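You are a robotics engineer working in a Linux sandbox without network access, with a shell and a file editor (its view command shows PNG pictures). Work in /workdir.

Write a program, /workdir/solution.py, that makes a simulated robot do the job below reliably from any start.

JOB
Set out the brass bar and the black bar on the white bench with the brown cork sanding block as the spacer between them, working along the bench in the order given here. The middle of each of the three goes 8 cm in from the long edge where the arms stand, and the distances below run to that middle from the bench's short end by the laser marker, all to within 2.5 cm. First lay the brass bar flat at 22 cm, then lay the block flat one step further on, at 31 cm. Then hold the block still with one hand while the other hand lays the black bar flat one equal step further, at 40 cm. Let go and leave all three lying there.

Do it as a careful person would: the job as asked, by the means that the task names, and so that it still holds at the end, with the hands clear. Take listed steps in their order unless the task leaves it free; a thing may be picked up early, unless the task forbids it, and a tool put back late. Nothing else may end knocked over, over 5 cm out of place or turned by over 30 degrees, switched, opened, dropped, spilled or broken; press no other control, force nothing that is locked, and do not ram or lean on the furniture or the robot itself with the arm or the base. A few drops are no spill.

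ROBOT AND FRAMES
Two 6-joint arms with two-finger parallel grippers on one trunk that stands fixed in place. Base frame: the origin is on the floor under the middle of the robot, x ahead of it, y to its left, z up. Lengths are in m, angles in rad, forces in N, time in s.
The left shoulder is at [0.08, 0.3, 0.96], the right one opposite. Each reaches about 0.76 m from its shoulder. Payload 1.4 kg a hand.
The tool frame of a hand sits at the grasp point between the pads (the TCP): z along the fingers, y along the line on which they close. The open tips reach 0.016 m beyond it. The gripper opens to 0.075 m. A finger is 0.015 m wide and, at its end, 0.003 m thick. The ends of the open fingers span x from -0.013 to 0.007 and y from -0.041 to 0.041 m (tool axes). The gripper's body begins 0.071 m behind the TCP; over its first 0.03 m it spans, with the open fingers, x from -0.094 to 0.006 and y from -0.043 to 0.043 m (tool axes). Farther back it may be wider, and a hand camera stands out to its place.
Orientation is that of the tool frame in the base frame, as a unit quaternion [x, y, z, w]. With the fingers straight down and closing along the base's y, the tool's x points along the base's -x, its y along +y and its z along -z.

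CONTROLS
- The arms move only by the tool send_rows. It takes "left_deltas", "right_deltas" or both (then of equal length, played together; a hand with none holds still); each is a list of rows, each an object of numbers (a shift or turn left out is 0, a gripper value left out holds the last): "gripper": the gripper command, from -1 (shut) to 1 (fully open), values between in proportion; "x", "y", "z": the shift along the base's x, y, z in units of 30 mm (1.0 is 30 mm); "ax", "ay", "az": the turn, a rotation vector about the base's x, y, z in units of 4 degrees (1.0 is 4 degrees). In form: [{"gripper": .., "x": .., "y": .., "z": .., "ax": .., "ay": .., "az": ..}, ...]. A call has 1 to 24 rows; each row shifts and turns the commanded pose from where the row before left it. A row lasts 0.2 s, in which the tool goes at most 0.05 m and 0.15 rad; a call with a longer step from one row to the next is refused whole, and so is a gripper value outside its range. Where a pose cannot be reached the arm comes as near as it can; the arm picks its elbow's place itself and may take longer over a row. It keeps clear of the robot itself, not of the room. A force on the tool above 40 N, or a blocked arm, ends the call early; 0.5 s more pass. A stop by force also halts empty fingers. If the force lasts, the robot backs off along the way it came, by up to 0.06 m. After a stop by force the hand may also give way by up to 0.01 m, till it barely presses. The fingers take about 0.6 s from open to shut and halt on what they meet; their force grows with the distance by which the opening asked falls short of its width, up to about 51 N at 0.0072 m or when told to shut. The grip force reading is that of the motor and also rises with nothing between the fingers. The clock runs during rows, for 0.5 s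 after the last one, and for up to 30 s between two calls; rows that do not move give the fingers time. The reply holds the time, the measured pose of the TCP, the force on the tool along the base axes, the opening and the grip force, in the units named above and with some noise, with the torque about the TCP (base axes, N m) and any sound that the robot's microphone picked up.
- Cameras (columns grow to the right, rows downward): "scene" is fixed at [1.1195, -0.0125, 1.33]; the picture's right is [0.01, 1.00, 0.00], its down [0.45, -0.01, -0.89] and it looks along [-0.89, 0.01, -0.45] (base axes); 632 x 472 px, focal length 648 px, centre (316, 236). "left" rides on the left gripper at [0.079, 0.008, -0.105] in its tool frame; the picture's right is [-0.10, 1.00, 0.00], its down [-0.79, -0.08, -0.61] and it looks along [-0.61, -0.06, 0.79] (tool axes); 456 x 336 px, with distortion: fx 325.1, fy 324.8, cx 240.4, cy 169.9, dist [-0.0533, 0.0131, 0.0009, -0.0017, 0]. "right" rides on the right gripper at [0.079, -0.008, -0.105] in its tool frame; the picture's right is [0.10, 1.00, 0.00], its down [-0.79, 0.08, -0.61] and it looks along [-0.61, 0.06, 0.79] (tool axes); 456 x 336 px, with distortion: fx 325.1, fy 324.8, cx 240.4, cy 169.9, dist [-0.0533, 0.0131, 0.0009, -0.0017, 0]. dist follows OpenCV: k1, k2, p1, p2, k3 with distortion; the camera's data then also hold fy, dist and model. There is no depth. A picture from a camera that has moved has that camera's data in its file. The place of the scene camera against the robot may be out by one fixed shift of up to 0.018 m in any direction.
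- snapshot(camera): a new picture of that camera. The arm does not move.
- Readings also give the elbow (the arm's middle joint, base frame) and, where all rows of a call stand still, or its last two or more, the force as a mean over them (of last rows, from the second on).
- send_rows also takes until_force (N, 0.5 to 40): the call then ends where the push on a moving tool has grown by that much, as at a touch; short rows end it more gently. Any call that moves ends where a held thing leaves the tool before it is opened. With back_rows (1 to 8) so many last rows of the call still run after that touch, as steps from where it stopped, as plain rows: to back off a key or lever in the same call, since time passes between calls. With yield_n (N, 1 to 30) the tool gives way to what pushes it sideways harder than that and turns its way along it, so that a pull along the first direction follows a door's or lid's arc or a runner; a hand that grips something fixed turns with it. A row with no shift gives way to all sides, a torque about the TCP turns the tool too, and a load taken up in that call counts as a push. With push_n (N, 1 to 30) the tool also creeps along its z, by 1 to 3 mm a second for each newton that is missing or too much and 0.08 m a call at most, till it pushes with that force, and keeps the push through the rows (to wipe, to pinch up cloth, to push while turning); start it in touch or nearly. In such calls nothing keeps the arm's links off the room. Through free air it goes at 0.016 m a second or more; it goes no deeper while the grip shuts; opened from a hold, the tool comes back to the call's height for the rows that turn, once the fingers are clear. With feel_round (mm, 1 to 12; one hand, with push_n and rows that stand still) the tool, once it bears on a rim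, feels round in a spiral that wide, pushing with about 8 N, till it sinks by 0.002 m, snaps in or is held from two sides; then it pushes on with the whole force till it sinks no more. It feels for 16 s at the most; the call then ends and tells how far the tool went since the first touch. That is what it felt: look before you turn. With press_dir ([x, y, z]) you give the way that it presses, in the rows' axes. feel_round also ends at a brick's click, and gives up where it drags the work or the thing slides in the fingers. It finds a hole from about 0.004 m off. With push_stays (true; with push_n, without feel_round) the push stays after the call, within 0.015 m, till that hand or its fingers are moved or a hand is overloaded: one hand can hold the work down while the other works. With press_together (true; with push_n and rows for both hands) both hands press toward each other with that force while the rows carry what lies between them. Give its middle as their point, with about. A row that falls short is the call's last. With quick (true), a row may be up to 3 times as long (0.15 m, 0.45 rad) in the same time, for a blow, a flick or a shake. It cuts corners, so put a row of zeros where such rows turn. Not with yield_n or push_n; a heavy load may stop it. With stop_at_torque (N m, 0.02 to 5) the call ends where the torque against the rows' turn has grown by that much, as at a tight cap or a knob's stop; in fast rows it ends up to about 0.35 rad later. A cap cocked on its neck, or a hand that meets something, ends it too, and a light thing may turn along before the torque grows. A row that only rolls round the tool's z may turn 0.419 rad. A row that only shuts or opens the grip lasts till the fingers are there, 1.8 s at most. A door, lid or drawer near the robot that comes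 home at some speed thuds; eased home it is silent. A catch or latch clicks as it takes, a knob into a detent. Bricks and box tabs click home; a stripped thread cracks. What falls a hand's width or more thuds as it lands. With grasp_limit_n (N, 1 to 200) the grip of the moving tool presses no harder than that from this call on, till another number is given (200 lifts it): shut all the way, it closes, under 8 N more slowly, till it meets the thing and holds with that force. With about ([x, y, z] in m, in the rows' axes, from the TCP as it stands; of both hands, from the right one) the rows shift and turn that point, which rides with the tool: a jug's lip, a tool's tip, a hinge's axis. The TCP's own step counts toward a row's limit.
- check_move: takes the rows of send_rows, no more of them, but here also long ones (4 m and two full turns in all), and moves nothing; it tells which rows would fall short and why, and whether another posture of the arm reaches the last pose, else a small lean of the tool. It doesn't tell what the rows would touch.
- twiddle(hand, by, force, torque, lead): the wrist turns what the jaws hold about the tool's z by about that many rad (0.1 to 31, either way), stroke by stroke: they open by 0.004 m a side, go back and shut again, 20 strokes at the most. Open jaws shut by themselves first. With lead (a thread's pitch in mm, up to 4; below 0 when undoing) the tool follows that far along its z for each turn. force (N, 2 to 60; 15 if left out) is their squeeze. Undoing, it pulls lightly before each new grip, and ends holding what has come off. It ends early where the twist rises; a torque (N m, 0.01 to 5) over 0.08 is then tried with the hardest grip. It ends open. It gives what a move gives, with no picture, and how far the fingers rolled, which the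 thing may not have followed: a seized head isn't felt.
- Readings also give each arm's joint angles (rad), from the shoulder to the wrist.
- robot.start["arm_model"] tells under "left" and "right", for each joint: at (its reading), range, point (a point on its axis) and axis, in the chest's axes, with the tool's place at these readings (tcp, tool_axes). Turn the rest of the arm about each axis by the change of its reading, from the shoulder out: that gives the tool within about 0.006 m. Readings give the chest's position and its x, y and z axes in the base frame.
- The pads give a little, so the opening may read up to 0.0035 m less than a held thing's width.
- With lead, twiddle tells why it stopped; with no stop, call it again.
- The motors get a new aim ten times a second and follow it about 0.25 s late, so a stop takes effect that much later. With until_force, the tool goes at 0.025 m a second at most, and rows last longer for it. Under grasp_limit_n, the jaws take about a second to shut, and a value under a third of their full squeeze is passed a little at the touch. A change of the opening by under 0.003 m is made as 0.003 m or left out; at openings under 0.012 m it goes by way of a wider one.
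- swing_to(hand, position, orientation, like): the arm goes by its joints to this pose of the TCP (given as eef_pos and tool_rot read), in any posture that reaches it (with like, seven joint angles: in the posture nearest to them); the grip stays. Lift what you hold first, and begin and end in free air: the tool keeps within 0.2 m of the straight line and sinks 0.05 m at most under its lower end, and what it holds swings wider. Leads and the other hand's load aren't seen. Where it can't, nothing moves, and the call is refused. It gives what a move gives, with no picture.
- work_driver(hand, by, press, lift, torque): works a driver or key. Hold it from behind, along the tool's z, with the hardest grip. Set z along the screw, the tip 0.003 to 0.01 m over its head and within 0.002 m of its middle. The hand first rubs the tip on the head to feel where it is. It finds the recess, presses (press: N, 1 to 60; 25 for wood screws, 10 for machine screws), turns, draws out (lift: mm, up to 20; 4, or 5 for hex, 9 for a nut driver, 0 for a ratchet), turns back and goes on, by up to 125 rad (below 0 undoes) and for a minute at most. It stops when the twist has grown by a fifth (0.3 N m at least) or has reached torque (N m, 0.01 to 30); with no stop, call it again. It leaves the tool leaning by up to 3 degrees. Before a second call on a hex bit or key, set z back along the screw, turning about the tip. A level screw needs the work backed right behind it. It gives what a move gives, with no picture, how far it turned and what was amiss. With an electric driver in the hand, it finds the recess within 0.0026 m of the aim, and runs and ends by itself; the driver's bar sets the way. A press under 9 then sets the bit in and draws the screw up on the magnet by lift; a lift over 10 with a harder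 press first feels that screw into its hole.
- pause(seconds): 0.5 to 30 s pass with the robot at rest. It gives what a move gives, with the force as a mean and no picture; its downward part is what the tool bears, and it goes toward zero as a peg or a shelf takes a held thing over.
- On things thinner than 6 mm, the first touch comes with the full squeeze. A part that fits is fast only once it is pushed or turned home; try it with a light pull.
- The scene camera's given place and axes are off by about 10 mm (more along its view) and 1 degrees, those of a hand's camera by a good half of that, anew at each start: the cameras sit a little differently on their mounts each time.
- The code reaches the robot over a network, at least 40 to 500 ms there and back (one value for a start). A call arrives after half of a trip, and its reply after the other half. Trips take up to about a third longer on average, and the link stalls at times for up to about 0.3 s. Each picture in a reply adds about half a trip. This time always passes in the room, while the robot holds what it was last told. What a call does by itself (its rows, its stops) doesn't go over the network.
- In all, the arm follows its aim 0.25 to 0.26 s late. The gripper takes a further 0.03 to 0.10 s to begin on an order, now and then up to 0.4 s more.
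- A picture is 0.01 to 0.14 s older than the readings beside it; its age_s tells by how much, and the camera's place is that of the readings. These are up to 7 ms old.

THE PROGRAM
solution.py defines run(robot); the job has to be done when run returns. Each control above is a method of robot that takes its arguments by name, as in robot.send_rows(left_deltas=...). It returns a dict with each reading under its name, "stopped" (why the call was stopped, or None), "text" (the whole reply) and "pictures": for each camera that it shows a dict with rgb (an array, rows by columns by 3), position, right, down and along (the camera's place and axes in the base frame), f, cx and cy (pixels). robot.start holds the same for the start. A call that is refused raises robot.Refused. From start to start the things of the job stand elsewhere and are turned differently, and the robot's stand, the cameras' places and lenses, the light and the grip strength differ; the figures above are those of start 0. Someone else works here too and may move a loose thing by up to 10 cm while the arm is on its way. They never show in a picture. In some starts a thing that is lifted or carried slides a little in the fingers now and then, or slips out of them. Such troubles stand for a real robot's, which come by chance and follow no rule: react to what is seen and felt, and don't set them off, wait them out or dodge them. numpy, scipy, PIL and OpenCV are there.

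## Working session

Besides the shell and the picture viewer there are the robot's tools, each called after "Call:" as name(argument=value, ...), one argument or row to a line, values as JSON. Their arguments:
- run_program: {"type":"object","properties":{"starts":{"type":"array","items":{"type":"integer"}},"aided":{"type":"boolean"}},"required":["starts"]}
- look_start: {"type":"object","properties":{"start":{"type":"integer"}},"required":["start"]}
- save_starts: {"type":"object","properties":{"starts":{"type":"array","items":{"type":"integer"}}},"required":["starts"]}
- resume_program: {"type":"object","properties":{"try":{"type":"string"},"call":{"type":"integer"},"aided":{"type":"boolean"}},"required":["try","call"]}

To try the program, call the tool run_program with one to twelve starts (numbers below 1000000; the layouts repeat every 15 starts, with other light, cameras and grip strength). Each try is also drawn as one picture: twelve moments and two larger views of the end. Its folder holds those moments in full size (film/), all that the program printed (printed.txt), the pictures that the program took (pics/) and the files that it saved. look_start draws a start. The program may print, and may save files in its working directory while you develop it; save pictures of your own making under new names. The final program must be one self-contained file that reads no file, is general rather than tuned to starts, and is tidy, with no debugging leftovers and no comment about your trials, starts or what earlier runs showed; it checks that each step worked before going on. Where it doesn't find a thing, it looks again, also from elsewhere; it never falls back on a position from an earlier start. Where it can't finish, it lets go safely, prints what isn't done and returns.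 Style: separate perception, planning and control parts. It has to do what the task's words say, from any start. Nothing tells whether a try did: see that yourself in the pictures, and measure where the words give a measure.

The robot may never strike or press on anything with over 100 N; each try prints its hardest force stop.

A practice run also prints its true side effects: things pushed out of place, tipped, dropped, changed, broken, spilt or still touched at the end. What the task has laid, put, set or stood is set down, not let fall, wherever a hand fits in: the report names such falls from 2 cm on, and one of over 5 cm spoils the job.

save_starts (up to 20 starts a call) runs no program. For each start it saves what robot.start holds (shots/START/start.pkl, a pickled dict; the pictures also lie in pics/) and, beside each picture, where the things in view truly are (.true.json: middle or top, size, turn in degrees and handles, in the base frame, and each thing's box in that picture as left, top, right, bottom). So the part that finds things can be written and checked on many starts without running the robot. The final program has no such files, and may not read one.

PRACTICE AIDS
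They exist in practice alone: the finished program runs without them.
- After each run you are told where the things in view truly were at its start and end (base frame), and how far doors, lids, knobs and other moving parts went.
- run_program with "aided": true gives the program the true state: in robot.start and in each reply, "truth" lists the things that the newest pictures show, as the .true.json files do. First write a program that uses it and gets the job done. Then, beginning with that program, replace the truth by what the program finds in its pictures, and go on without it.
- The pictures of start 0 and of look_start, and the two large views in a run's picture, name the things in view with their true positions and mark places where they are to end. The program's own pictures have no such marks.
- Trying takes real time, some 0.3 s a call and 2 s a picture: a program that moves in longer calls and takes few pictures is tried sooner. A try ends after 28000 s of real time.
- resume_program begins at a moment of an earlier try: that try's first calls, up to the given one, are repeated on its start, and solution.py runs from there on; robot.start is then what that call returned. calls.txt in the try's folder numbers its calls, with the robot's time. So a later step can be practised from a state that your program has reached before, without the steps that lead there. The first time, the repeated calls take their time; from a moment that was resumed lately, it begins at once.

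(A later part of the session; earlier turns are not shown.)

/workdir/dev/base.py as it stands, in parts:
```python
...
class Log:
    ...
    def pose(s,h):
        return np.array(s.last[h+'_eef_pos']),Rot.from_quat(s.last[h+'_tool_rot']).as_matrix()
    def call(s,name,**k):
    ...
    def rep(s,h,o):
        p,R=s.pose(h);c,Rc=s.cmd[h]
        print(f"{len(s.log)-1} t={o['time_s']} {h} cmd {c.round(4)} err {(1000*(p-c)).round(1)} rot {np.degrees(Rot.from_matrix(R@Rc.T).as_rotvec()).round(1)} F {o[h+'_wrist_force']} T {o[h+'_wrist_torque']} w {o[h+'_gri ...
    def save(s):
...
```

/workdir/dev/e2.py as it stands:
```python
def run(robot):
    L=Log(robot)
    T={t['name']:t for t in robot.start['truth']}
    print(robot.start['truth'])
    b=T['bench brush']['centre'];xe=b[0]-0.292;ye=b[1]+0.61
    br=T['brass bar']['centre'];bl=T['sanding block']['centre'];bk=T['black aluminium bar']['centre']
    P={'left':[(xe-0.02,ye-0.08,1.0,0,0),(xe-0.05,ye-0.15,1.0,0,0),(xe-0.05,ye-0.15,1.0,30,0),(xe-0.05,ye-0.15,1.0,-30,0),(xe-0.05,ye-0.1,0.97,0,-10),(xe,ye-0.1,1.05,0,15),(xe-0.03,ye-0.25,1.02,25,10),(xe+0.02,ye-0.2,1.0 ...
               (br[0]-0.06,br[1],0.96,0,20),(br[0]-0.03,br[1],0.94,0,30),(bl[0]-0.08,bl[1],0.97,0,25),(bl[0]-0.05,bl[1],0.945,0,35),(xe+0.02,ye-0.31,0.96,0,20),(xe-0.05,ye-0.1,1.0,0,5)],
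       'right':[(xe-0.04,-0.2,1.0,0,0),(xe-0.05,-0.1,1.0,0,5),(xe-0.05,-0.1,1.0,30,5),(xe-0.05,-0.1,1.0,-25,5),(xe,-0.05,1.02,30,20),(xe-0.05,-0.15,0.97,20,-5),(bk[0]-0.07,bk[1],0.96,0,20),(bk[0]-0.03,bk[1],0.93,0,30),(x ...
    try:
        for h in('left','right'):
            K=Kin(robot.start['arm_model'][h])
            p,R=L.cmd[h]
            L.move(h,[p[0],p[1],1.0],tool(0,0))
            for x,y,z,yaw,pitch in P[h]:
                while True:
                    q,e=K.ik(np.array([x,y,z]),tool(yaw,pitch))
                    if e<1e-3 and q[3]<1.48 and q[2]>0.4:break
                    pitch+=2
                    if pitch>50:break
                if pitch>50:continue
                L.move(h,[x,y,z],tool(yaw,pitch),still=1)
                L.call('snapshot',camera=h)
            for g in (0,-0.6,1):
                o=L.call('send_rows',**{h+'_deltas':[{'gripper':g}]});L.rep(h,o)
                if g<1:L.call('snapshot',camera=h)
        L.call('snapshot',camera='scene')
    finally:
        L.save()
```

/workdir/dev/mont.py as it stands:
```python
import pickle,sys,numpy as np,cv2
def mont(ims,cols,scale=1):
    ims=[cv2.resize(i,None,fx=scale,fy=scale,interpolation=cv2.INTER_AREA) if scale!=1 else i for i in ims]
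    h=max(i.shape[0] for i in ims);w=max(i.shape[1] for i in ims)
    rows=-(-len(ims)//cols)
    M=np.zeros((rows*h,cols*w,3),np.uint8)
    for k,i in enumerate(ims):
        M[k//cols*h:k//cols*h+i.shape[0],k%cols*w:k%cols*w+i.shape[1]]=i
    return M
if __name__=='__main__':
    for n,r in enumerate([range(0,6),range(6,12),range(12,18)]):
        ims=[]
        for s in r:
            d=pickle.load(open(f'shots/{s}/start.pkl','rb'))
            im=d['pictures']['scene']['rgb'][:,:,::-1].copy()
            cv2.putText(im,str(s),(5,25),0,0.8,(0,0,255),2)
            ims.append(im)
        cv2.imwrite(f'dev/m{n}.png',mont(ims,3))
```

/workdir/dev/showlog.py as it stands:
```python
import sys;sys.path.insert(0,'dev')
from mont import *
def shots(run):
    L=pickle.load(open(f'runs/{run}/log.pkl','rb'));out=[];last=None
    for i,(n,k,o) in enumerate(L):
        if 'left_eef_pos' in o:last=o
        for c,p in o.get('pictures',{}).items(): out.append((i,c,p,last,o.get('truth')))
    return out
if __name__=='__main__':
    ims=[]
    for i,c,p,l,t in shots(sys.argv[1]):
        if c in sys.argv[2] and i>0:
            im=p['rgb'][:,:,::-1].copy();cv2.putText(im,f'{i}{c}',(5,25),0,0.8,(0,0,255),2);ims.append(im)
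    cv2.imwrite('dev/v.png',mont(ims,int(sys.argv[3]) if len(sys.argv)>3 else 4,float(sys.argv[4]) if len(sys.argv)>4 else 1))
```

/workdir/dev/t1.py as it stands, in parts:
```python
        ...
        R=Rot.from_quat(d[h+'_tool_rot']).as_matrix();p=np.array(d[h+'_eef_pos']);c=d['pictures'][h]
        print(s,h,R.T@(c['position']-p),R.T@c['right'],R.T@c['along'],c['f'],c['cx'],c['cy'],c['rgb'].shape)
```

View /workdir/dev/v.png

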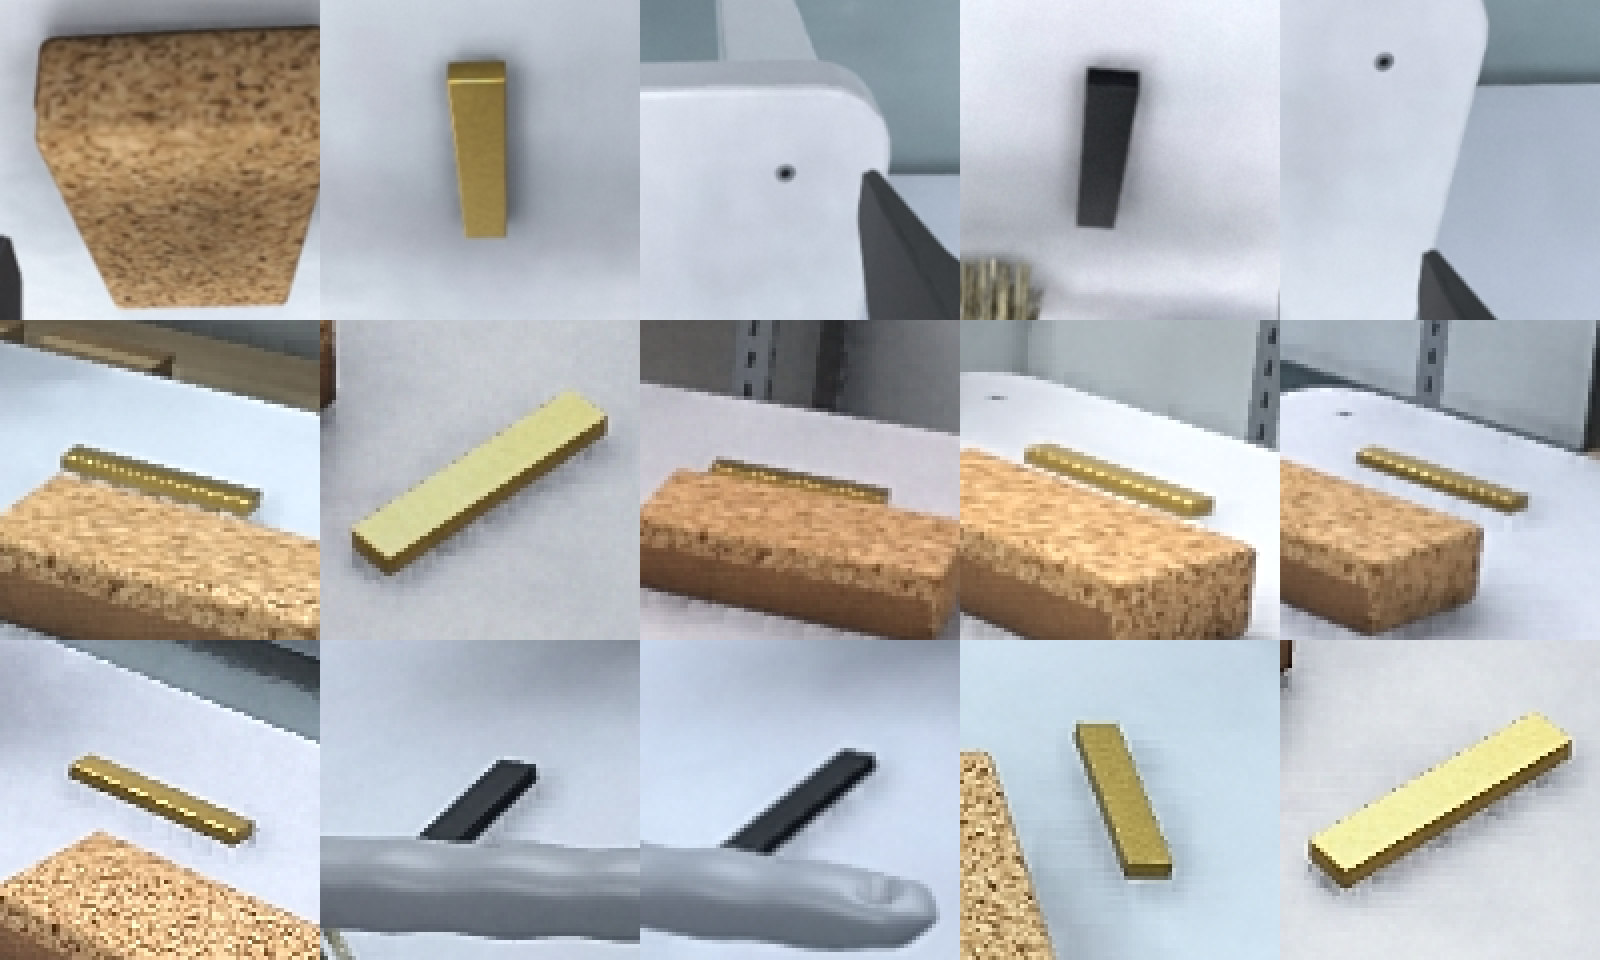

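```bash
cd /workdir; cat > dev/t3.py <<'E'
import sys;sys.path.insert(0,'dev')
from showlog import *
import json
def prep(rgb):
    im=rgb.astype(np.float32);lum=im.mean(2)
    sel=(lum>=np.percentile(lum,75))&(lum<=np.percentile(lum,97))
    w=np.median(im[sel],0)
    return im/w,w
for s in range(20):
    d=pickle.load(open(f'shots/{s}/start.pkl','rb'));t=json.load(open(f'shots/{s}/pics/000_scene.true.json'))
    im,w=prep(d['pictures']['scene']['rgb']);b=cv2.GaussianBlur(im,(0,0),1.0)
    o=f'{s} {w} '
    for x in t['things']:
        if x['name'] in('brass bar','sanding block'):
            l,tp,r,bt=x['box'];c=b[tp:bt,l:r].reshape(-1,3);sat=(c[:,0]-c[:,2])/c[:,0];c=c[sat>0.22];sat=sat[sat>0.22]
            h=(c[:,0]-c[:,1])/(c[:,0]-c[:,2])
            o+=f"{x['name'][:5]} h {np.percentile(h,[3,50,97]).round(2)} sat {np.percentile(sat,[20,50,90]).round(2)} "
    print(o)
for run in['005_start1','005_start6','005_start10','005_start13']:
  for i,c,p,l,t in shots(run):
    if i in(19,21,23,25):
        im,w=prep(p['rgb']);b=cv2.GaussianBlur(im,(0,0),1.0)[20:150,200:290].reshape(-1,3);sat=(b[:,0]-b[:,2])/b[:,0];b=b[sat>0.22];sat=sat[sat>0.22]
        h=(b[:,0]-b[:,1])/(b[:,0]-b[:,2]);print(run,i,w,np.percentile(h,[3,50,97]).round(2),np.percentile(sat,[20,50,90]).round(2))
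E
python3 dev/t3.py
```

```text
0 [204.  222.5 235. ] brass h [0.3  0.3  0.34] sat [0.41 0.55 0.58] sandi h [0.45 0.47 0.53] sat [0.44 0.46 0.49] 
1 [215. 219. 229.] brass h [0.23 0.26 0.38] sat [0.41 0.47 0.55] sandi h [0.45 0.48 0.59] sat [0.43 0.46 0.5 ] 
2 [221. 235. 248.] brass h [0.3  0.38 0.48] sat [0.39 0.46 0.54] sandi h [0.33 0.48 0.57] sat [0.43 0.46 0.5 ] 
3 [194. 199. 206.] brass h [0.07 0.12 0.38] sat [0.29 0.33 0.5 ] sandi h [0.45 0.48 0.59] sat [0.43 0.46 0.51] 
4 [222. 226. 231.] brass h [0.29 0.31 0.32] sat [0.42 0.57 0.59] sandi h [0.45 0.47 0.52] sat [0.43 0.46 0.5 ] 
5 [217. 221. 232.] brass h [0.28 0.3  0.35] sat [0.41 0.52 0.56] sandi h [0.45 0.47 0.57] sat [0.44 0.46 0.5 ] 
6 [210. 206. 214.] brass h [0.33 0.41 0.48] sat [0.44 0.47 0.52] sandi h [0.36 0.47 0.57] sat [0.44 0.47 0.51] 
7 [212. 224. 239.] brass h [0.3  0.31 0.34] sat [0.42 0.56 0.59] sandi h [0.45 0.47 0.52] sat [0.44 0.46 0.49] 
8 [221. 235. 254.] brass h [0.27 0.29 0.34] sat [0.39 0.53 0.57] sandi h [0.46 0.47 0.55] sat [0.43 0.46 0.48] 
9 [216. 220. 225.] brass h [0.31 0.32 0.4 ] sat [0.39 0.51 0.54] sandi h [0.46 0.49 0.55] sat [0.43 0.46 0.49] 
10 [242. 249. 255.] brass h [0.27 0.32 0.52] sat [0.33 0.46 0.52] sandi h [0.43 0.49 0.61] sat [0.39 0.42 0.46] 
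11 [239. 243. 249.] brass h [0.29 0.39 0.47] sat [0.34 0.42 0.5 ] sandi h [0.31 0.47 0.57] sat [0.42 0.45 0.49] 
12 [214. 218. 224.] brass h [0.08 0.13 0.36] sat [0.32 0.34 0.54] sandi h [0.44 0.47 0.57] sat [0.44 0.47 0.51] 
13 [222. 230. 244.] brass h [0.29 0.34 0.49] sat [0.31 0.42 0.49] sandi h [0.33 0.48 0.58] sat [0.43 0.46 0.5 ] 
14 [219. 227. 242.] brass h [0.31 0.32 0.37] sat [0.41 0.55 0.58] sandi h [0.46 0.48 0.53] sat [0.43 0.46 0.48] 
15 [220. 229. 241.] brass h [0.28 0.31 0.36] sat [0.38 0.52 0.56] sandi h [0.46 0.49 0.56] sat [0.43 0.46 0.49] 
16 [254. 255. 255.] brass h [0.02 0.16 0.27] sat [0.37 0.45 0.52] sandi h [0.29 0.39 0.5 ] sat [0.35 0.38 0.43] 
17 [212. 211. 213.] brass h [0.17 0.24 0.35] sat [0.4  0.46 0.52] sandi h [0.44 0.47 0.57] sat [0.44 0.46 0.51] 
18 [224. 229. 244.] brass h [0.   0.05 0.36] sat [0.25 0.29 0.42] sandi h [0.44 0.47 0.58] sat [0.43 0.46 0.5 ] 
19 [224. 240. 252.] brass h [0.28 0.31 0.34] sat [0.39 0.52 0.54] sandi h [0.45 0.48 0.57] sat [0.42 0.45 0.49] 
005_start1 19 [209. 216. 225.] [0.27 0.32 0.34] [0.47 0.57 0.59]
005_start1 21 [202. 210. 219.] [0.27 0.32 0.35] [0.48 0.55 0.58]
005_start1 23 [228. 235. 244.] [0.45 0.47 0.51] [0.46 0.48 0.5 ]
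005_start1 25 [222. 229. 237.] [0.45 0.48 0.52] [0.46 0.48 0.51]
005_start6 19 [242. 251. 255.] [0.29 0.33 0.38] [0.44 0.54 0.56]
005_start6 21 [223. 231. 247.] [0.28 0.31 0.33] [0.47 0.55 0.58]
005_start6 23 [252. 255. 255.] [0.46 0.48 0.53] [0.41 0.43 0.46]
005_start6 25 [254. 255. 255.] [0.45 0.48 0.52] [0.4  0.43 0.46]
005_start10 19 [243. 239. 245.] [0.27 0.3  0.33] [0.46 0.56 0.58]
005_start10 21 [255. 255. 255.] [0.28 0.33 0.39] [0.46 0.53 0.56]
005_start10 23 [255. 255. 255.] [0.48 0.51 0.56] [0.44 0.46 0.49]
005_start10 25 [254. 252. 255.] [0.47 0.51 0.55] [0.45 0.47 0.51]
005_start13 19 [219. 223. 232.] [0.28 0.3  0.33] [0.47 0.57 0.6 ]
005_start13 21 [224. 229. 238.] [0.28 0.31 0.33] [0.5  0.56 0.59]
005_start13 23 [226. 230. 239.] [0.44 0.47 0.5 ] [0.46 0.48 0.52]
005_start13 25 [222. 227. 235.] [0.45 0.48 0.52] [0.46 0.48 0.52]
```

```bash
cd /workdir; mkdir -p src; cat > src/00_head.py <<'E'
"""Set out the brass bar, the cork block and the black bar in a row along the bench.

Parts: geometry, perception (pictures -> outlines -> one estimate of the bench, the
things and the arms' errors), planning (grasps, views, free places), control (the
arms) and the job itself.  All lengths are in m and all angles in rad.
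"""
import itertools
from collections import namedtuple

import cv2
import numpy as np
from scipy.spatial.transform import Rotation

BRASS, BLOCK, BLACK = "brass bar", "cork block", "black bar"
SIZE = {BRASS: (0.070, 0.013, 0.006), BLOCK: (0.110, 0.062, 0.030), BLACK: (0.070, 0.013, 0.006)}
EDGE_RADIUS = {BRASS: 0.0005, BLOCK: 0.004, BLACK: 0.0005}
FROM_END = {BRASS: 0.22, BLOCK: 0.31, BLACK: 0.40}
FROM_EDGE = 0.08
TOLERANCE = 0.025
BENCH_HEIGHT = 0.875
HANDS = ("left", "right")
FULL_OPENING = 0.075
TIP_REACH = 0.016
DEG = np.pi / 180
UP = np.array([0.0, 0.0, 1.0])


# ======================================================================== geometry

Pose = namedtuple("Pose", "p R")


def turn(vector):
    return cv2.Rodrigues(np.asarray(vector, float))[0]


def turn_between(R_from, R_to):
    return Rotation.from_matrix(R_to @ R_from.T).as_rotvec()


def nearest_rotation(M):
    U, _, Vt = np.linalg.svd(M)
    return U @ Vt


def compose(a, b):
    return Pose(a.p + a.R @ b.p, a.R @ b.R)


def invert(a):
    return Pose(-a.R.T @ a.p, a.R.T)


def nudged(pose, delta):
    """The pose shifted by delta[:3] and turned in place by delta[3:], in its parent's axes."""
    return Pose(pose.p + delta[:3], turn(delta[3:]) @ pose.R)


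def heading(yaw):
    return np.array([np.cos(yaw), np.sin(yaw), 0.0])


def half_turn(angle):
    """The angle wrapped to -90..90 degrees, as each thing looks the same turned end for end."""
    return (angle + np.pi / 2) % np.pi - np.pi / 2


def tool_axes(yaw, lean):
    """Fingers closing level and across the heading, leaning from straight down toward it."""
    return turn(UP * yaw) @ turn([0.0, -lean, 0.0]) @ np.diag([-1.0, 1.0, -1.0])


def rounded_box(size, radius):
    """Points whose convex hull is a box with rounded edges, standing on the origin."""
    ways = np.array([w for w in itertools.product((0, 1), repeat=3) if any(w)], float)
    corner = np.array(size) / 2 - radius + radius * ways / np.linalg.norm(ways, axis=1)[:, None]
    signs = np.array(list(itertools.product((-1, 1), repeat=3)))
    return (signs[:, None] * corner).reshape(-1, 3) + UP * size[2] / 2


BODY = {name: rounded_box(SIZE[name], EDGE_RADIUS[name]) for name in SIZE}


def body_at(name, place, z):
    """The thing's hull points when it lies flat at place (x, y, yaw) on a top of height z."""
    return BODY[name] @ turn(UP * place[2]).T + [place[0], place[1], z]


class Kinematics:
    """One arm's chain of joints, from the model that the robot gives."""

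    def __init__(self, model, chest):
        self.used = [i for i, axis in enumerate(model["axis"]) if any(axis)]
        self.rest = np.array(model["at"])[self.used]
        self.limits = np.array(model["range"])[self.used]
        self.points = np.array(model["point"])[self.used] + chest
        axes = np.array(model["axis"], float)[self.used]
        self.axes = axes / np.linalg.norm(axes, axis=1)[:, None]
        self.tool = Pose(np.array(model["tcp"]) + chest, nearest_rotation(np.array(model["tool_axes"]).T))

    def forward(self, angles):
        """The tool's pose, a point on each joint's axis, and those axes."""
        link, points, axes = Pose(np.zeros(3), np.eye(3)), [], []
        for point, axis, change in zip(self.points, self.axes, angles - self.rest):
            points.append(link.p + link.R @ point)
            axes.append(link.R @ axis)
            R = turn(axis * change)
            link = compose(link, Pose(point - R @ point, R))
        return compose(link, self.tool), np.array(points), np.array(axes)

    def inverse(self, pose):
        """Joint angles that reach the pose, or None."""
        angles = self.rest.copy()
        for _ in range(40):
            tool, points, axes = self.forward(angles)
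            error = np.r_[pose.p - tool.p, 0.2 * turn_between(tool.R, pose.R)]
            if np.linalg.norm(error) < 3e-4:
                return angles
            J = np.vstack([np.cross(axes, tool.p - points).T, 0.2 * axes.T])
            step = J.T @ np.linalg.solve(J @ J.T + 1e-4 * np.eye(6), error)
            angles = np.clip(angles + step / max(1.0, np.abs(step).max() / 0.4), *self.limits.T)
        return None

E
cat > src/10_pictures.py <<'E'

# ======================================================================== perception: one picture

def sample(image, uv):
    """The image's values at the pixel positions uv (..., 2); NaN outside of it."""
    flat = uv.reshape(1, -1, 2) if uv.ndim == 2 else uv
    values = cv2.remap(image, flat.astype(np.float32), None, cv2.INTER_LINEAR,
                       borderMode=cv2.BORDER_CONSTANT, borderValue=float("nan"))
    return values.reshape(uv.shape[:-1])


def disc(radius):
    return cv2.getStructuringElement(cv2.MORPH_ELLIPSE, (2 * radius + 1, 2 * radius + 1))


def blobs(mask, least_area):
    count, labels, stats, _ = cv2.connectedComponentsWithStats(mask.astype(np.uint8))
    return [labels == i for i in range(1, count) if stats[i, cv2.CC_STAT_AREA] >= least_area]


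class Picture:
    """A picture, balanced to the white of the bench, and what can be read from it alone.

    Points found in it are given as 'ideal' pixels: free of distortion, from the lens's centre.
    """

    def __init__(self, camera, data):
        self.camera = camera
        self.f = float(data["f"])
        self.K = np.array([[self.f, 0, data["cx"] - 0.5], [0, data.get("fy", self.f), data["cy"] - 0.5], [0, 0, 1]])
        self.dist = np.array(data.get("dist", np.zeros(5)), float)
        axes = np.column_stack([data["right"], data["down"], data["along"]])
        self.given = Pose(np.array(data["position"], float), nearest_rotation(axes))
        colour = cv2.GaussianBlur(self._balanced(np.asarray(data["rgb"], np.float32)), (0, 0), 0.7)
        self.red, self.green, self.blue = cv2.split(colour)
        self.light = colour.mean(axis=2)
        self.warmth = (self.red - self.blue) / (self.red + 0.05)
        self.warm = (self.warmth > 0.17) & (self.red > 0.92 * self.green)
        self.fingers = self._finger_mask() if camera in HANDS else np.zeros(self.light.shape, bool)
        blocked = cv2.dilate((self.warm | self.fingers).astype(np.uint8), disc(1)) > 0
        self.bare = ((self.light > 0.42) & ~blocked).astype(np.float32)

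    @staticmethod
    def _balanced(rgb):
        """The picture over the bench's white; the tint is taken where that isn't burnt out."""
        top = rgb.max(axis=2)
        level = np.percentile(rgb.mean(axis=2), 85)
        grey = (top < 250) & (rgb.min(axis=2) > 0.78 * top) & (top > 0.8 * level)
        tint = np.median(rgb[grey], axis=0) if grey.sum() > 200 else np.ones(3, np.float32)
        return (rgb / (tint / tint.mean() * level)).astype(np.float32)

    def _finger_mask(self):
        dark = (self.light < 0.45) & (np.abs(self.warmth) < 0.17)
        dark = cv2.morphologyEx(dark.astype(np.uint8), cv2.MORPH_OPEN, disc(1))
        mask = np.zeros(dark.shape, bool)
        for blob in blobs(dark, 3000):
            if blob[-40:].any():
                mask |= blob
        return mask

    def ideal(self, uv):
        uv = np.asarray(uv, float).reshape(-1, 1, 2)
        return cv2.undistortPoints(uv, self.K, self.dist).reshape(-1, 2) * self.f

    def project(self, pose, points):
        """Ideal pixels of points in the base frame, seen from a camera at pose."""
        local = (points - pose.p) @ pose.R
        return self.f * local[..., :2] / np.maximum(local[..., 2:], 1e-3)

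    def pixels(self, pose, points):
        """Real pixels of points in the base frame; far outside for those out of view."""
        xy = np.clip(self.project(pose, points) / self.f, -2.0, 2.0)
        x, y = xy[..., 0], xy[..., 1]
        k1, k2, p1, p2, k3 = self.dist
        r2 = x * x + y * y
        radial = 1 + r2 * (k1 + r2 * (k2 + r2 * k3))
        u = x * radial + 2 * p1 * x * y + p2 * (r2 + 2 * x * x)
        v = y * radial + p1 * (r2 + 2 * y * y) + 2 * p2 * x * y
        return np.stack([u * self.K[0, 0] + self.K[0, 2], v * self.K[1, 1] + self.K[1, 2]], axis=-1)

    def on_plane(self, pose, ideal, z):
        """Where the rays of ideal pixels meet the level plane at height z."""
        rays = np.column_stack([ideal / self.f, np.ones(len(ideal))]) @ pose.R.T
        return pose.p + rays * ((z - pose.p[2]) / np.minimum(rays[:, 2], -0.02))[:, None]

    def patches(self):
        """(name, mask, contrast image) for each patch that has the colour of one of the things."""
        found = []
        warm = cv2.morphologyEx(self.warm.astype(np.uint8), cv2.MORPH_CLOSE, disc(1))
        weight = self.warm & (self.red < 0.98 * self.red.max())
        rise = cv2.GaussianBlur((self.red - self.green) * weight, (0, 0), 1.2)
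        span = cv2.GaussianBlur((self.red - self.blue) * weight, (0, 0), 1.2)
        orange = rise / np.maximum(span, 1e-4)
        for blob in blobs(warm, 40):
            hue = np.median(orange[blob])
            if hue < 0.42:
                found.append((BRASS, blob, self.warmth))
            if 0.36 < hue < 0.65:
                yellow = blobs(blob & (orange < hue - 0.08) & (span > 0.05), 40)
                found += [(BRASS, part, self.warmth) for part in yellow]
                cork = blob & ~np.any(yellow, axis=0) if yellow else blob
                cork = cv2.morphologyEx(cork.astype(np.uint8), cv2.MORPH_OPEN, disc(2))
                found += [(BLOCK, part, self.warmth) for part in blobs(cork, 300)]
        around = cv2.morphologyEx(self.light, cv2.MORPH_CLOSE, np.ones((61, 61), np.uint8))
        for ratio in (0.6, 0.4):
            dark = (self.light < ratio * around) & (np.abs(self.warmth) < 0.22) & ~self.fingers
            found += [(BLACK, blob, -self.light) for blob in blobs(dark, 40)
                      if blob.sum() < 12000 and np.percentile(self.light[blob], 15) < 0.4]
        return found

    def outline(self, mask, contrast):
        """Ideal pixels on the patch's rim where bare bench lies beside it, and their share of the rim."""
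        rim = max(cv2.findContours(mask.astype(np.uint8), cv2.RETR_EXTERNAL, cv2.CHAIN_APPROX_NONE)[0], key=len)
        rim = rim[:, 0].astype(float)
        along = np.roll(rim, -3, axis=0) - np.roll(rim, 3, axis=0)
        out = np.column_stack([-along[:, 1], along[:, 0]]) / (np.linalg.norm(along, axis=1)[:, None] + 1e-9)
        keep = slice(None, None, max(1, len(rim) // 70))
        rim, out = rim[keep], out[keep]
        steps = np.arange(-3.0, 3.01, 0.5)
        profile = sample(contrast, rim[:, None] + out[:, None] * steps[:, None])
        drop = np.nan_to_num(profile[:, :-1] - profile[:, 1:])
        weight = np.maximum(drop - 0.5 * drop.max(axis=1, keepdims=True), 0) + 1e-9
        rim = rim + out * (weight @ (steps[:-1] + 0.25) / weight.sum(axis=1))[:, None]
        free = (sample(self.bare, rim + 3.5 * out) > 0.9) & (sample(self.bare, rim + 5.0 * out) > 0.9)
        return self.ideal(rim[free]) if free.any() else np.empty((0, 2)), free.mean()

    def rim_distances(self, pose, body, outline):
        """How many pixels each point of the outline lies outside of the body's silhouette."""
        points = self.project(pose, body)
        hull = points[cv2.convexHull(points.astype(np.float32), clockwise=False, returnPoints=False)[:, 0]]
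        sides = np.roll(hull, -1, axis=0) - hull
        out = np.column_stack([sides[:, 1], -sides[:, 0]]) / (np.linalg.norm(sides, axis=1)[:, None] + 1e-12)
        return (outline @ out.T - (hull * out).sum(axis=1)).max(axis=1)

    def fingertips(self, guesses):
        """Ideal pixels of the two fingers' ends near the guessed pixels, or None if one is unclear."""
        tips = []
        for u, v in np.round(guesses).astype(int):
            window = np.zeros(self.fingers.shape, bool)
            window[max(v - 45, 0):v + 45, max(u - 45, 0):u + 45] = True
            rows, cols = np.nonzero(self.fingers & window)
            if len(rows) < 30 or rows.min() <= v - 45:
                return None
            end = rows <= rows.min() + 2
            if np.ptp(cols[end]) > 14:
                return None
            tips.append((cols[end].mean(), rows.min() - 0.5))
        return self.ideal(tips)

    def bench_edge(self, pose, start, along, outward, length, search):
        """Ideal pixels on the innermost straight drop in brightness near a guessed edge of the top.

        The guess runs from start over length along the top; search is how far off it may be.
        """
        a = np.arange(0.0, length, 0.006)
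        b = np.arange(-search, search, 0.001)
        grid = self.pixels(pose, start + a[:, None, None] * along + b[None, :, None] * outward)
        way = np.gradient(grid, axis=1)
        side = np.gradient(grid, axis=0)
        across = np.stack([side[..., 1], -side[..., 0]], axis=-1)
        across *= np.sign((across * way).sum(axis=-1, keepdims=True))
        across /= np.linalg.norm(across, axis=-1, keepdims=True) + 1e-9
        log_light = np.log(self.light + 0.02)
        drop = np.nan_to_num(sample(log_light, grid - 1.5 * across) - sample(log_light, grid + 1.5 * across))
        things = cv2.dilate((self.warm | self.fingers).astype(np.uint8), disc(5)).astype(np.float32)
        usable = (sample(self.light, grid - 4 * across) > 0.62) & (sample(things, grid) < 0.01)
        peak = drop >= cv2.dilate(drop, np.ones((1, 7), np.uint8))
        i, j = np.nonzero(usable & peak & (drop > 0.045))
        if len(i) < 10:
            return None
        middle = a[i].mean()
        slopes = np.tan(np.arange(-14, 14.1, 0.5) * DEG)
        offsets = b[j] - slopes[:, None] * (a[i] - middle)
        votes = np.array([np.histogram(row, np.r_[b, search])[0] for row in offsets], np.float32)
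        votes = cv2.boxFilter(votes, -1, (4, 1), normalize=False)
        slope = np.unravel_index(votes.argmax(), votes.shape)[0]
        if votes.max() < 10:
            return None
        near = slice(max(slope - 3, 0), slope + 4)
        first = np.argmax(votes[near].max(axis=0) >= max(10, 0.5 * votes.max()))
        patch = votes[near, first:first + 5]
        row, col = np.unravel_index(patch.argmax(), patch.shape)
        on_line = np.abs(offsets[near][row] - b[first + col]) < 0.0028
        return self.ideal(grid[i[on_line], j[on_line]])


def gauss_newton(residuals, start, steps, rounds=12):
    """Least squares with outliers weighted down; returns the solution and its residuals."""
    x = np.array(start, float)
    for _ in range(rounds):
        r = residuals(x)
        J = np.column_stack([(residuals(x + h) - r) / h.sum() for h in np.diag(steps)])
        w = 1 / (1 + (r / max(1.5, 2 * np.median(np.abs(r)))) ** 2)
        move = np.linalg.solve((J.T * w) @ J + np.diag(1e-6 / np.square(steps)), -(J.T * w) @ r)
        x += move
        if np.all(np.abs(move) < steps):
            break
    return x, residuals(x)


Sighting = namedtuple("Sighting", "name outline place whole misfit")


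def sight_things(picture, pose, z, within):
    """Fit each thing's shape to the patches of its colour; the best sighting of each by name.

    within(name, xy) tells whether the thing could lie there.  A sighting is whole if enough of
    the rim is seen to fix the thing's place.
    """
    best = {}
    for name, mask, contrast in picture.patches():
        outline, share = picture.outline(mask, contrast)
        if len(outline) < 12 or share < 0.35:
            continue
        ground = picture.on_plane(pose, outline, z + SIZE[name][2] / 2)
        middle = ground.mean(axis=0)
        extent = np.ptp(ground[:, :2] @ np.linalg.svd(ground[:, :2] - middle[:2])[2][0])
        if not within(name, middle[:2]) or not 0.3 < extent / SIZE[name][0] < 3.0:
            continue
        long_way = np.linalg.svd(ground[:, :2] - middle[:2])[2][0]
        yaw = np.arctan2(long_way[1], long_way[0])
        slack = 0.08 * (pose.p[2] - z)

        def residuals(x):
            return np.r_[picture.rim_distances(pose, body_at(name, x, z + x[3]), outline), 2 * x[3] / slack]

        turns = (0, np.pi / 3, -np.pi / 3) if name == BLOCK else (0,)
        fits = [gauss_newton(residuals, [*middle[:2], yaw + t, 0], np.array([1e-4, 1e-4, 2e-3, 1e-4])) for t in turns]
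        x, r = min(fits, key=lambda fit: np.abs(fit[1]).mean())
        silhouette = picture.project(pose, body_at(name, x, z + x[3])).astype(np.float32)
        area = cv2.contourArea(cv2.convexHull(silhouette))
        filled = mask.sum() / max(area, 1.0)
        misfit = np.percentile(np.abs(r[:-1]), 75) / (0.9 + 0.022 * np.sqrt(area))
        if misfit > 1 or abs(x[3]) > 3.5 * slack or not 0.35 < filled < 1.7:
            continue
        if filled < 0.75 and share > 0.97:
            continue
        ray = np.r_[x[:2], z + x[3]] - pose.p
        xy = (pose.p + ray * (z - pose.p[2]) / ray[2])[:2]
        whole = filled > 0.8 and share > 0.65
        sighting = Sighting(name, outline, np.r_[xy, half_turn(x[2])], whole, misfit + abs(x[3]) / slack / 8)
        if name not in best or (not whole, sighting.misfit) < (not best[name].whole, best[name].misfit):
            best[name] = sighting
    return best

E
cat > dev/lib.py <<'E'
import sys,glob,pickle,json,time
sys.path.insert(0,'/workdir/dev')
from showlog import shots
from mont import mont
src=''.join(open(f).read() for f in sorted(glob.glob('/workdir/src/*.py')))
exec(compile(src,'src','exec'))
np.set_printoptions(precision=3,suppress=True,linewidth=170)
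TN={'brass bar':BRASS,'sanding block':BLOCK,'black aluminium bar':BLACK}
def truth_places(things):
    return {TN[t['name']]:np.r_[t['centre'][:2],half_turn((t['yaw']+(0 if t['name']=='sanding block' else 90))*DEG)] for t in things if t['name'] in TN}
def redistort(P,ideal):
    return P.pixels(Pose(np.zeros(3),np.eye(3)),np.column_stack([ideal/P.f,np.ones(len(ideal))]))
E
cat > dev/t4.py <<'E'
exec(open('dev/lib.py').read())
for s in sorted(int(x.split('/')[1]) for x in glob.glob('shots/*')):
    d=pickle.load(open(f'shots/{s}/start.pkl','rb'));T=truth_places(json.load(open(f'shots/{s}/pics/000_scene.true.json'))['things'])
    t=time.time();P=Picture('scene',d['pictures']['scene'])
    S=sight_things(P,P.given,0.875,lambda n,xy:0.25<xy[0]<0.8 and abs(xy[1])<0.5)
    print(s,f'{time.time()-t:.2f}',' | '.join(f"{n[:5]} {((S[n].place-T[n])*[1000,1000,57.3]).round()} {int(S[n].whole)} {S[n].misfit:.2f}" if n in S else n+' MISSING' for n in SIZE))
E
python3 dev/t4.py
```

```text
0 0.21 brass [-26.  20.  -1.] 1 0.19 | cork  [-26.  18.  -1.] 1 0.16 | black [-37.  12.  -1.] 1 0.19
1 0.23 brass [-8.  6.  0.] 1 0.17 | cork  [-6.  8.  0.] 1 0.11 | black [-4. 11. -0.] 1 0.31
2 0.23 brass [-5. 40. -3.] 0 0.10 | cork  [-2. 35. -1.] 1 0.17 | black [-4. 27. -1.] 1 0.21
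3 0.19 brass [ 15. -11.   1.] 1 0.16 | cork  [16. -5.  2.] 1 0.14 | black [27. 13.  2.] 1 0.29
4 0.21 brass [-10.   8.  -0.] 1 0.15 | cork  [-7.  7. -0.] 1 0.15 | black [-5.  9. -0.] 1 0.12
5 0.18 brass [-12.  -2.   0.] 1 0.26 | cork  [-8. -0.  0.] 1 0.13 | black [-7.  1.  1.] 1 0.20
6 0.26 brass bar MISSING | cork  [-11.  49.  -0.] 1 0.33 | black [-13.  30.  -0.] 1 0.12
7 0.18 brass [14. 11. -1.] 1 0.21 | cork  [15. 11. -1.] 1 0.13 | black [-209.  679.  -89.] 0 0.17
8 0.19 brass [-43. -17.   1.] 1 0.19 | cork  [-38. -19.   1.] 1 0.13 | black [-40. -33.   2.] 1 0.35
9 0.16 brass [29.  4.  1.] 1 0.26 | cork  [27.  6.  1.] 1 0.30 | black [24. 10.  0.] 1 0.15
10 0.24 brass [-30.  19.  -1.] 1 0.33 | cork  [-25.  12.  -1.] 1 0.15 | black [-26.  -0.  -0.] 1 0.20
11 0.20 brass [-35.  50.  -4.] 0 0.13 | cork  [-34.  44.  -3.] 1 0.26 | black [-54.  27.  -2.] 1 0.30
12 0.21 brass [ -3. -14.  -1.] 1 0.09 | cork  [ -4. -15.  -1.] 1 0.14 | black [-13. -30.  -1.] 1 0.15
13 0.20 brass [0. 8. 0.] 0 0.25 | cork  [1. 9. 0.] 1 0.18 | black [-2.  9. -0.] 1 0.22
14 0.15 brass [-29.  -6.   0.] 1 0.20 | cork  [-23.  -9.   0.] 1 0.12 | black [-22. -15.   1.] 1 0.20
15 0.17 brass [24. -6. -0.] 1 0.29 | cork  [22. -4. -0.] 1 0.20 | black [22.  1. -0.] 1 0.20
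16 0.15 brass [-26.  19.   1.] 1 0.18 | cork  [-22.  15.   1.] 1 0.17 | black [-22.   7.   1.] 1 0.16
17 0.18 brass [9. 6. 0.] 1 0.14 | cork  [10.  8.  0.] 1 0.10 | black [11.  6.  0.] 1 0.22
18 0.19 brass [-7. -5.  0.] 1 0.12 | cork  [-5. -5.  1.] 1 0.09 | black [ -9. -16.   1.] 1 0.16
19 0.12 brass [ 16. -25.   1.] 1 0.25 | cork  [ 15. -24.   0.] 1 0.30 | black [ 18. -25.  -0.] 1 0.14
```

```bash
cd /workdir; cat > dev/t5.py <<'E'
exec(open('dev/lib.py').read())
ALL={}
for run in['005_start1','005_start6','005_start10','005_start13']:
    sh=shots(run);T0={t['name']:t for t in sh[0][4]};b=T0['bench brush']['centre'];xe=b[0]-0.292;ye=b[1]+0.61
    ims=[];obs=[]
    for i,c,p,l,t in sh:
        if i==0 or c=='scene':continue
        T=truth_places(t);P=Picture(c,p)
        S=sight_things(P,P.given,0.875,lambda n,xy:xe-0.05<xy[0]<0.8 and -0.5<xy[1]<ye+0.05)
        e1=P.bench_edge(P.given,np.array([xe,ye-0.06,0.875]),np.array([0,-1.,0]),np.array([-1.,0,0]),0.7,0.07)
        e2=P.bench_edge(P.given,np.array([xe+0.06,ye,0.875]),np.array([1.,0,0]),np.array([0,1.,0]),0.3,0.07)
        w=l[c+'_gripper_width']
        tool=Pose(np.array(l[c+'_eef_pos']),Rotation.from_quat(l[c+'_tool_rot']).as_matrix())
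        tp=np.array([[0,-w/2-0.0015,0.016],[0,w/2+0.0015,0.016]])@tool.R.T+tool.p
        tips=P.fingertips(P.pixels(P.given,tp)) if w>0.03 else None
        im=p['rgb'][:,:,::-1].copy()
        for pts,col in [(e1,(0,0,255)),(e2,(255,0,255)),(tips,(0,255,255))]+[(s.outline,(0,255,0) if s.whole else (255,128,0)) for s in S.values()]:
            if pts is not None:
                for u in redistort(P,pts):cv2.circle(im,tuple(np.round(u).astype(int)),1,col,-1)
        cv2.putText(im,f'{i}',(5,25),0,0.8,(0,0,255),2);ims.append(im)
        obs.append(dict(i=i,c=c,p=p,l=l,T=T,S={n:tuple(s) for n,s in S.items()},e1=e1,e2=e2,tips=tips,w=w,xe=xe,ye=ye))
        print(run,i,' | '.join(f"{n[:5]} {((S[n].place-T[n])*[1000,1000,57.3]).round() if n in T else 'NT'} {int(S[n].whole)} {S[n].misfit:.2f}" for n in S)) if run=='005_start6' else 0
    cv2.imwrite(f'dev/v_{run}.png',mont(ims,6,0.7));ALL[run]=(obs,pickle.load(open(f'runs/{run}/log.pkl','rb'))[0][2]['arm_model'])
pickle.dump(ALL,open('dev/obs.pkl','wb'))
E
python3 dev/t5.py
```

```text
005_start6 3 brass [ 8. 15.  6.] 1 0.24 | cork  [27. 15.  6.] 0 0.07
005_start6 5 brass [-17.  17.   5.] 1 0.30 | cork  [ 3. 22.  6.] 1 0.30
005_start6 7 brass [-13.  19.   6.] 1 0.27 | black [ 73. 571.   6.] 0 1.03
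005_start6 9 cork  [-29.  41. -81.] 0 0.19
005_start6 11 
005_start6 13 brass [3. 4. 5.] 1 0.29 | cork  [22.  3.  5.] 0 0.25
005_start6 15 cork  [-23.  14.   4.] 1 0.69 | brass [-40.   3.   4.] 1 0.53
005_start6 17 brass [-26.   2.   5.] 0 0.26 | cork  [-6. 10.  5.] 1 0.46
005_start6 19 brass [5. 0. 4.] 1 0.12 | cork  [28. -3.  7.] 0 0.45 | black [ 99. 579. -75.] 0 0.44
005_start6 21 brass [6. 0. 4.] 1 0.19 | cork  [ 34. -11.   5.] 0 0.60
005_start6 23 brass [-15.  -7.   3.] 1 0.30 | cork  [2. 1. 4.] 1 0.48
005_start6 25 brass [-12.  -9.   2.] 0 0.33 | cork  [5. 0. 3.] 1 0.74
005_start6 27 cork  [-35.   3.   5.] 0 0.45 | black [277.  95.  13.] 0 0.71
005_start6 29 brass [-2. 17.  6.] 1 0.29 | cork  [20. 18.  5.] 1 0.27
005_start6 31 brass [-2. 17.  6.] 1 0.27
005_start6 33 brass [-1. 17.  6.] 1 0.30
005_start6 37 
005_start6 39 
005_start6 41 cork  [-2. 23.  3.] 0 0.10
005_start6 43 black [ 5. 11.  3.] 1 0.13
005_start6 45 cork  [ 6. 18.  4.] 1 0.19
005_start6 47 
005_start6 49 black [ 1. -2.  2.] 1 0.20
005_start6 51 black [ 1. -5.  2.] 1 0.23
005_start6 53 black [10.  8.  3.] 1 0.18
005_start6 55 
005_start6 57 
005_start6 59 
```

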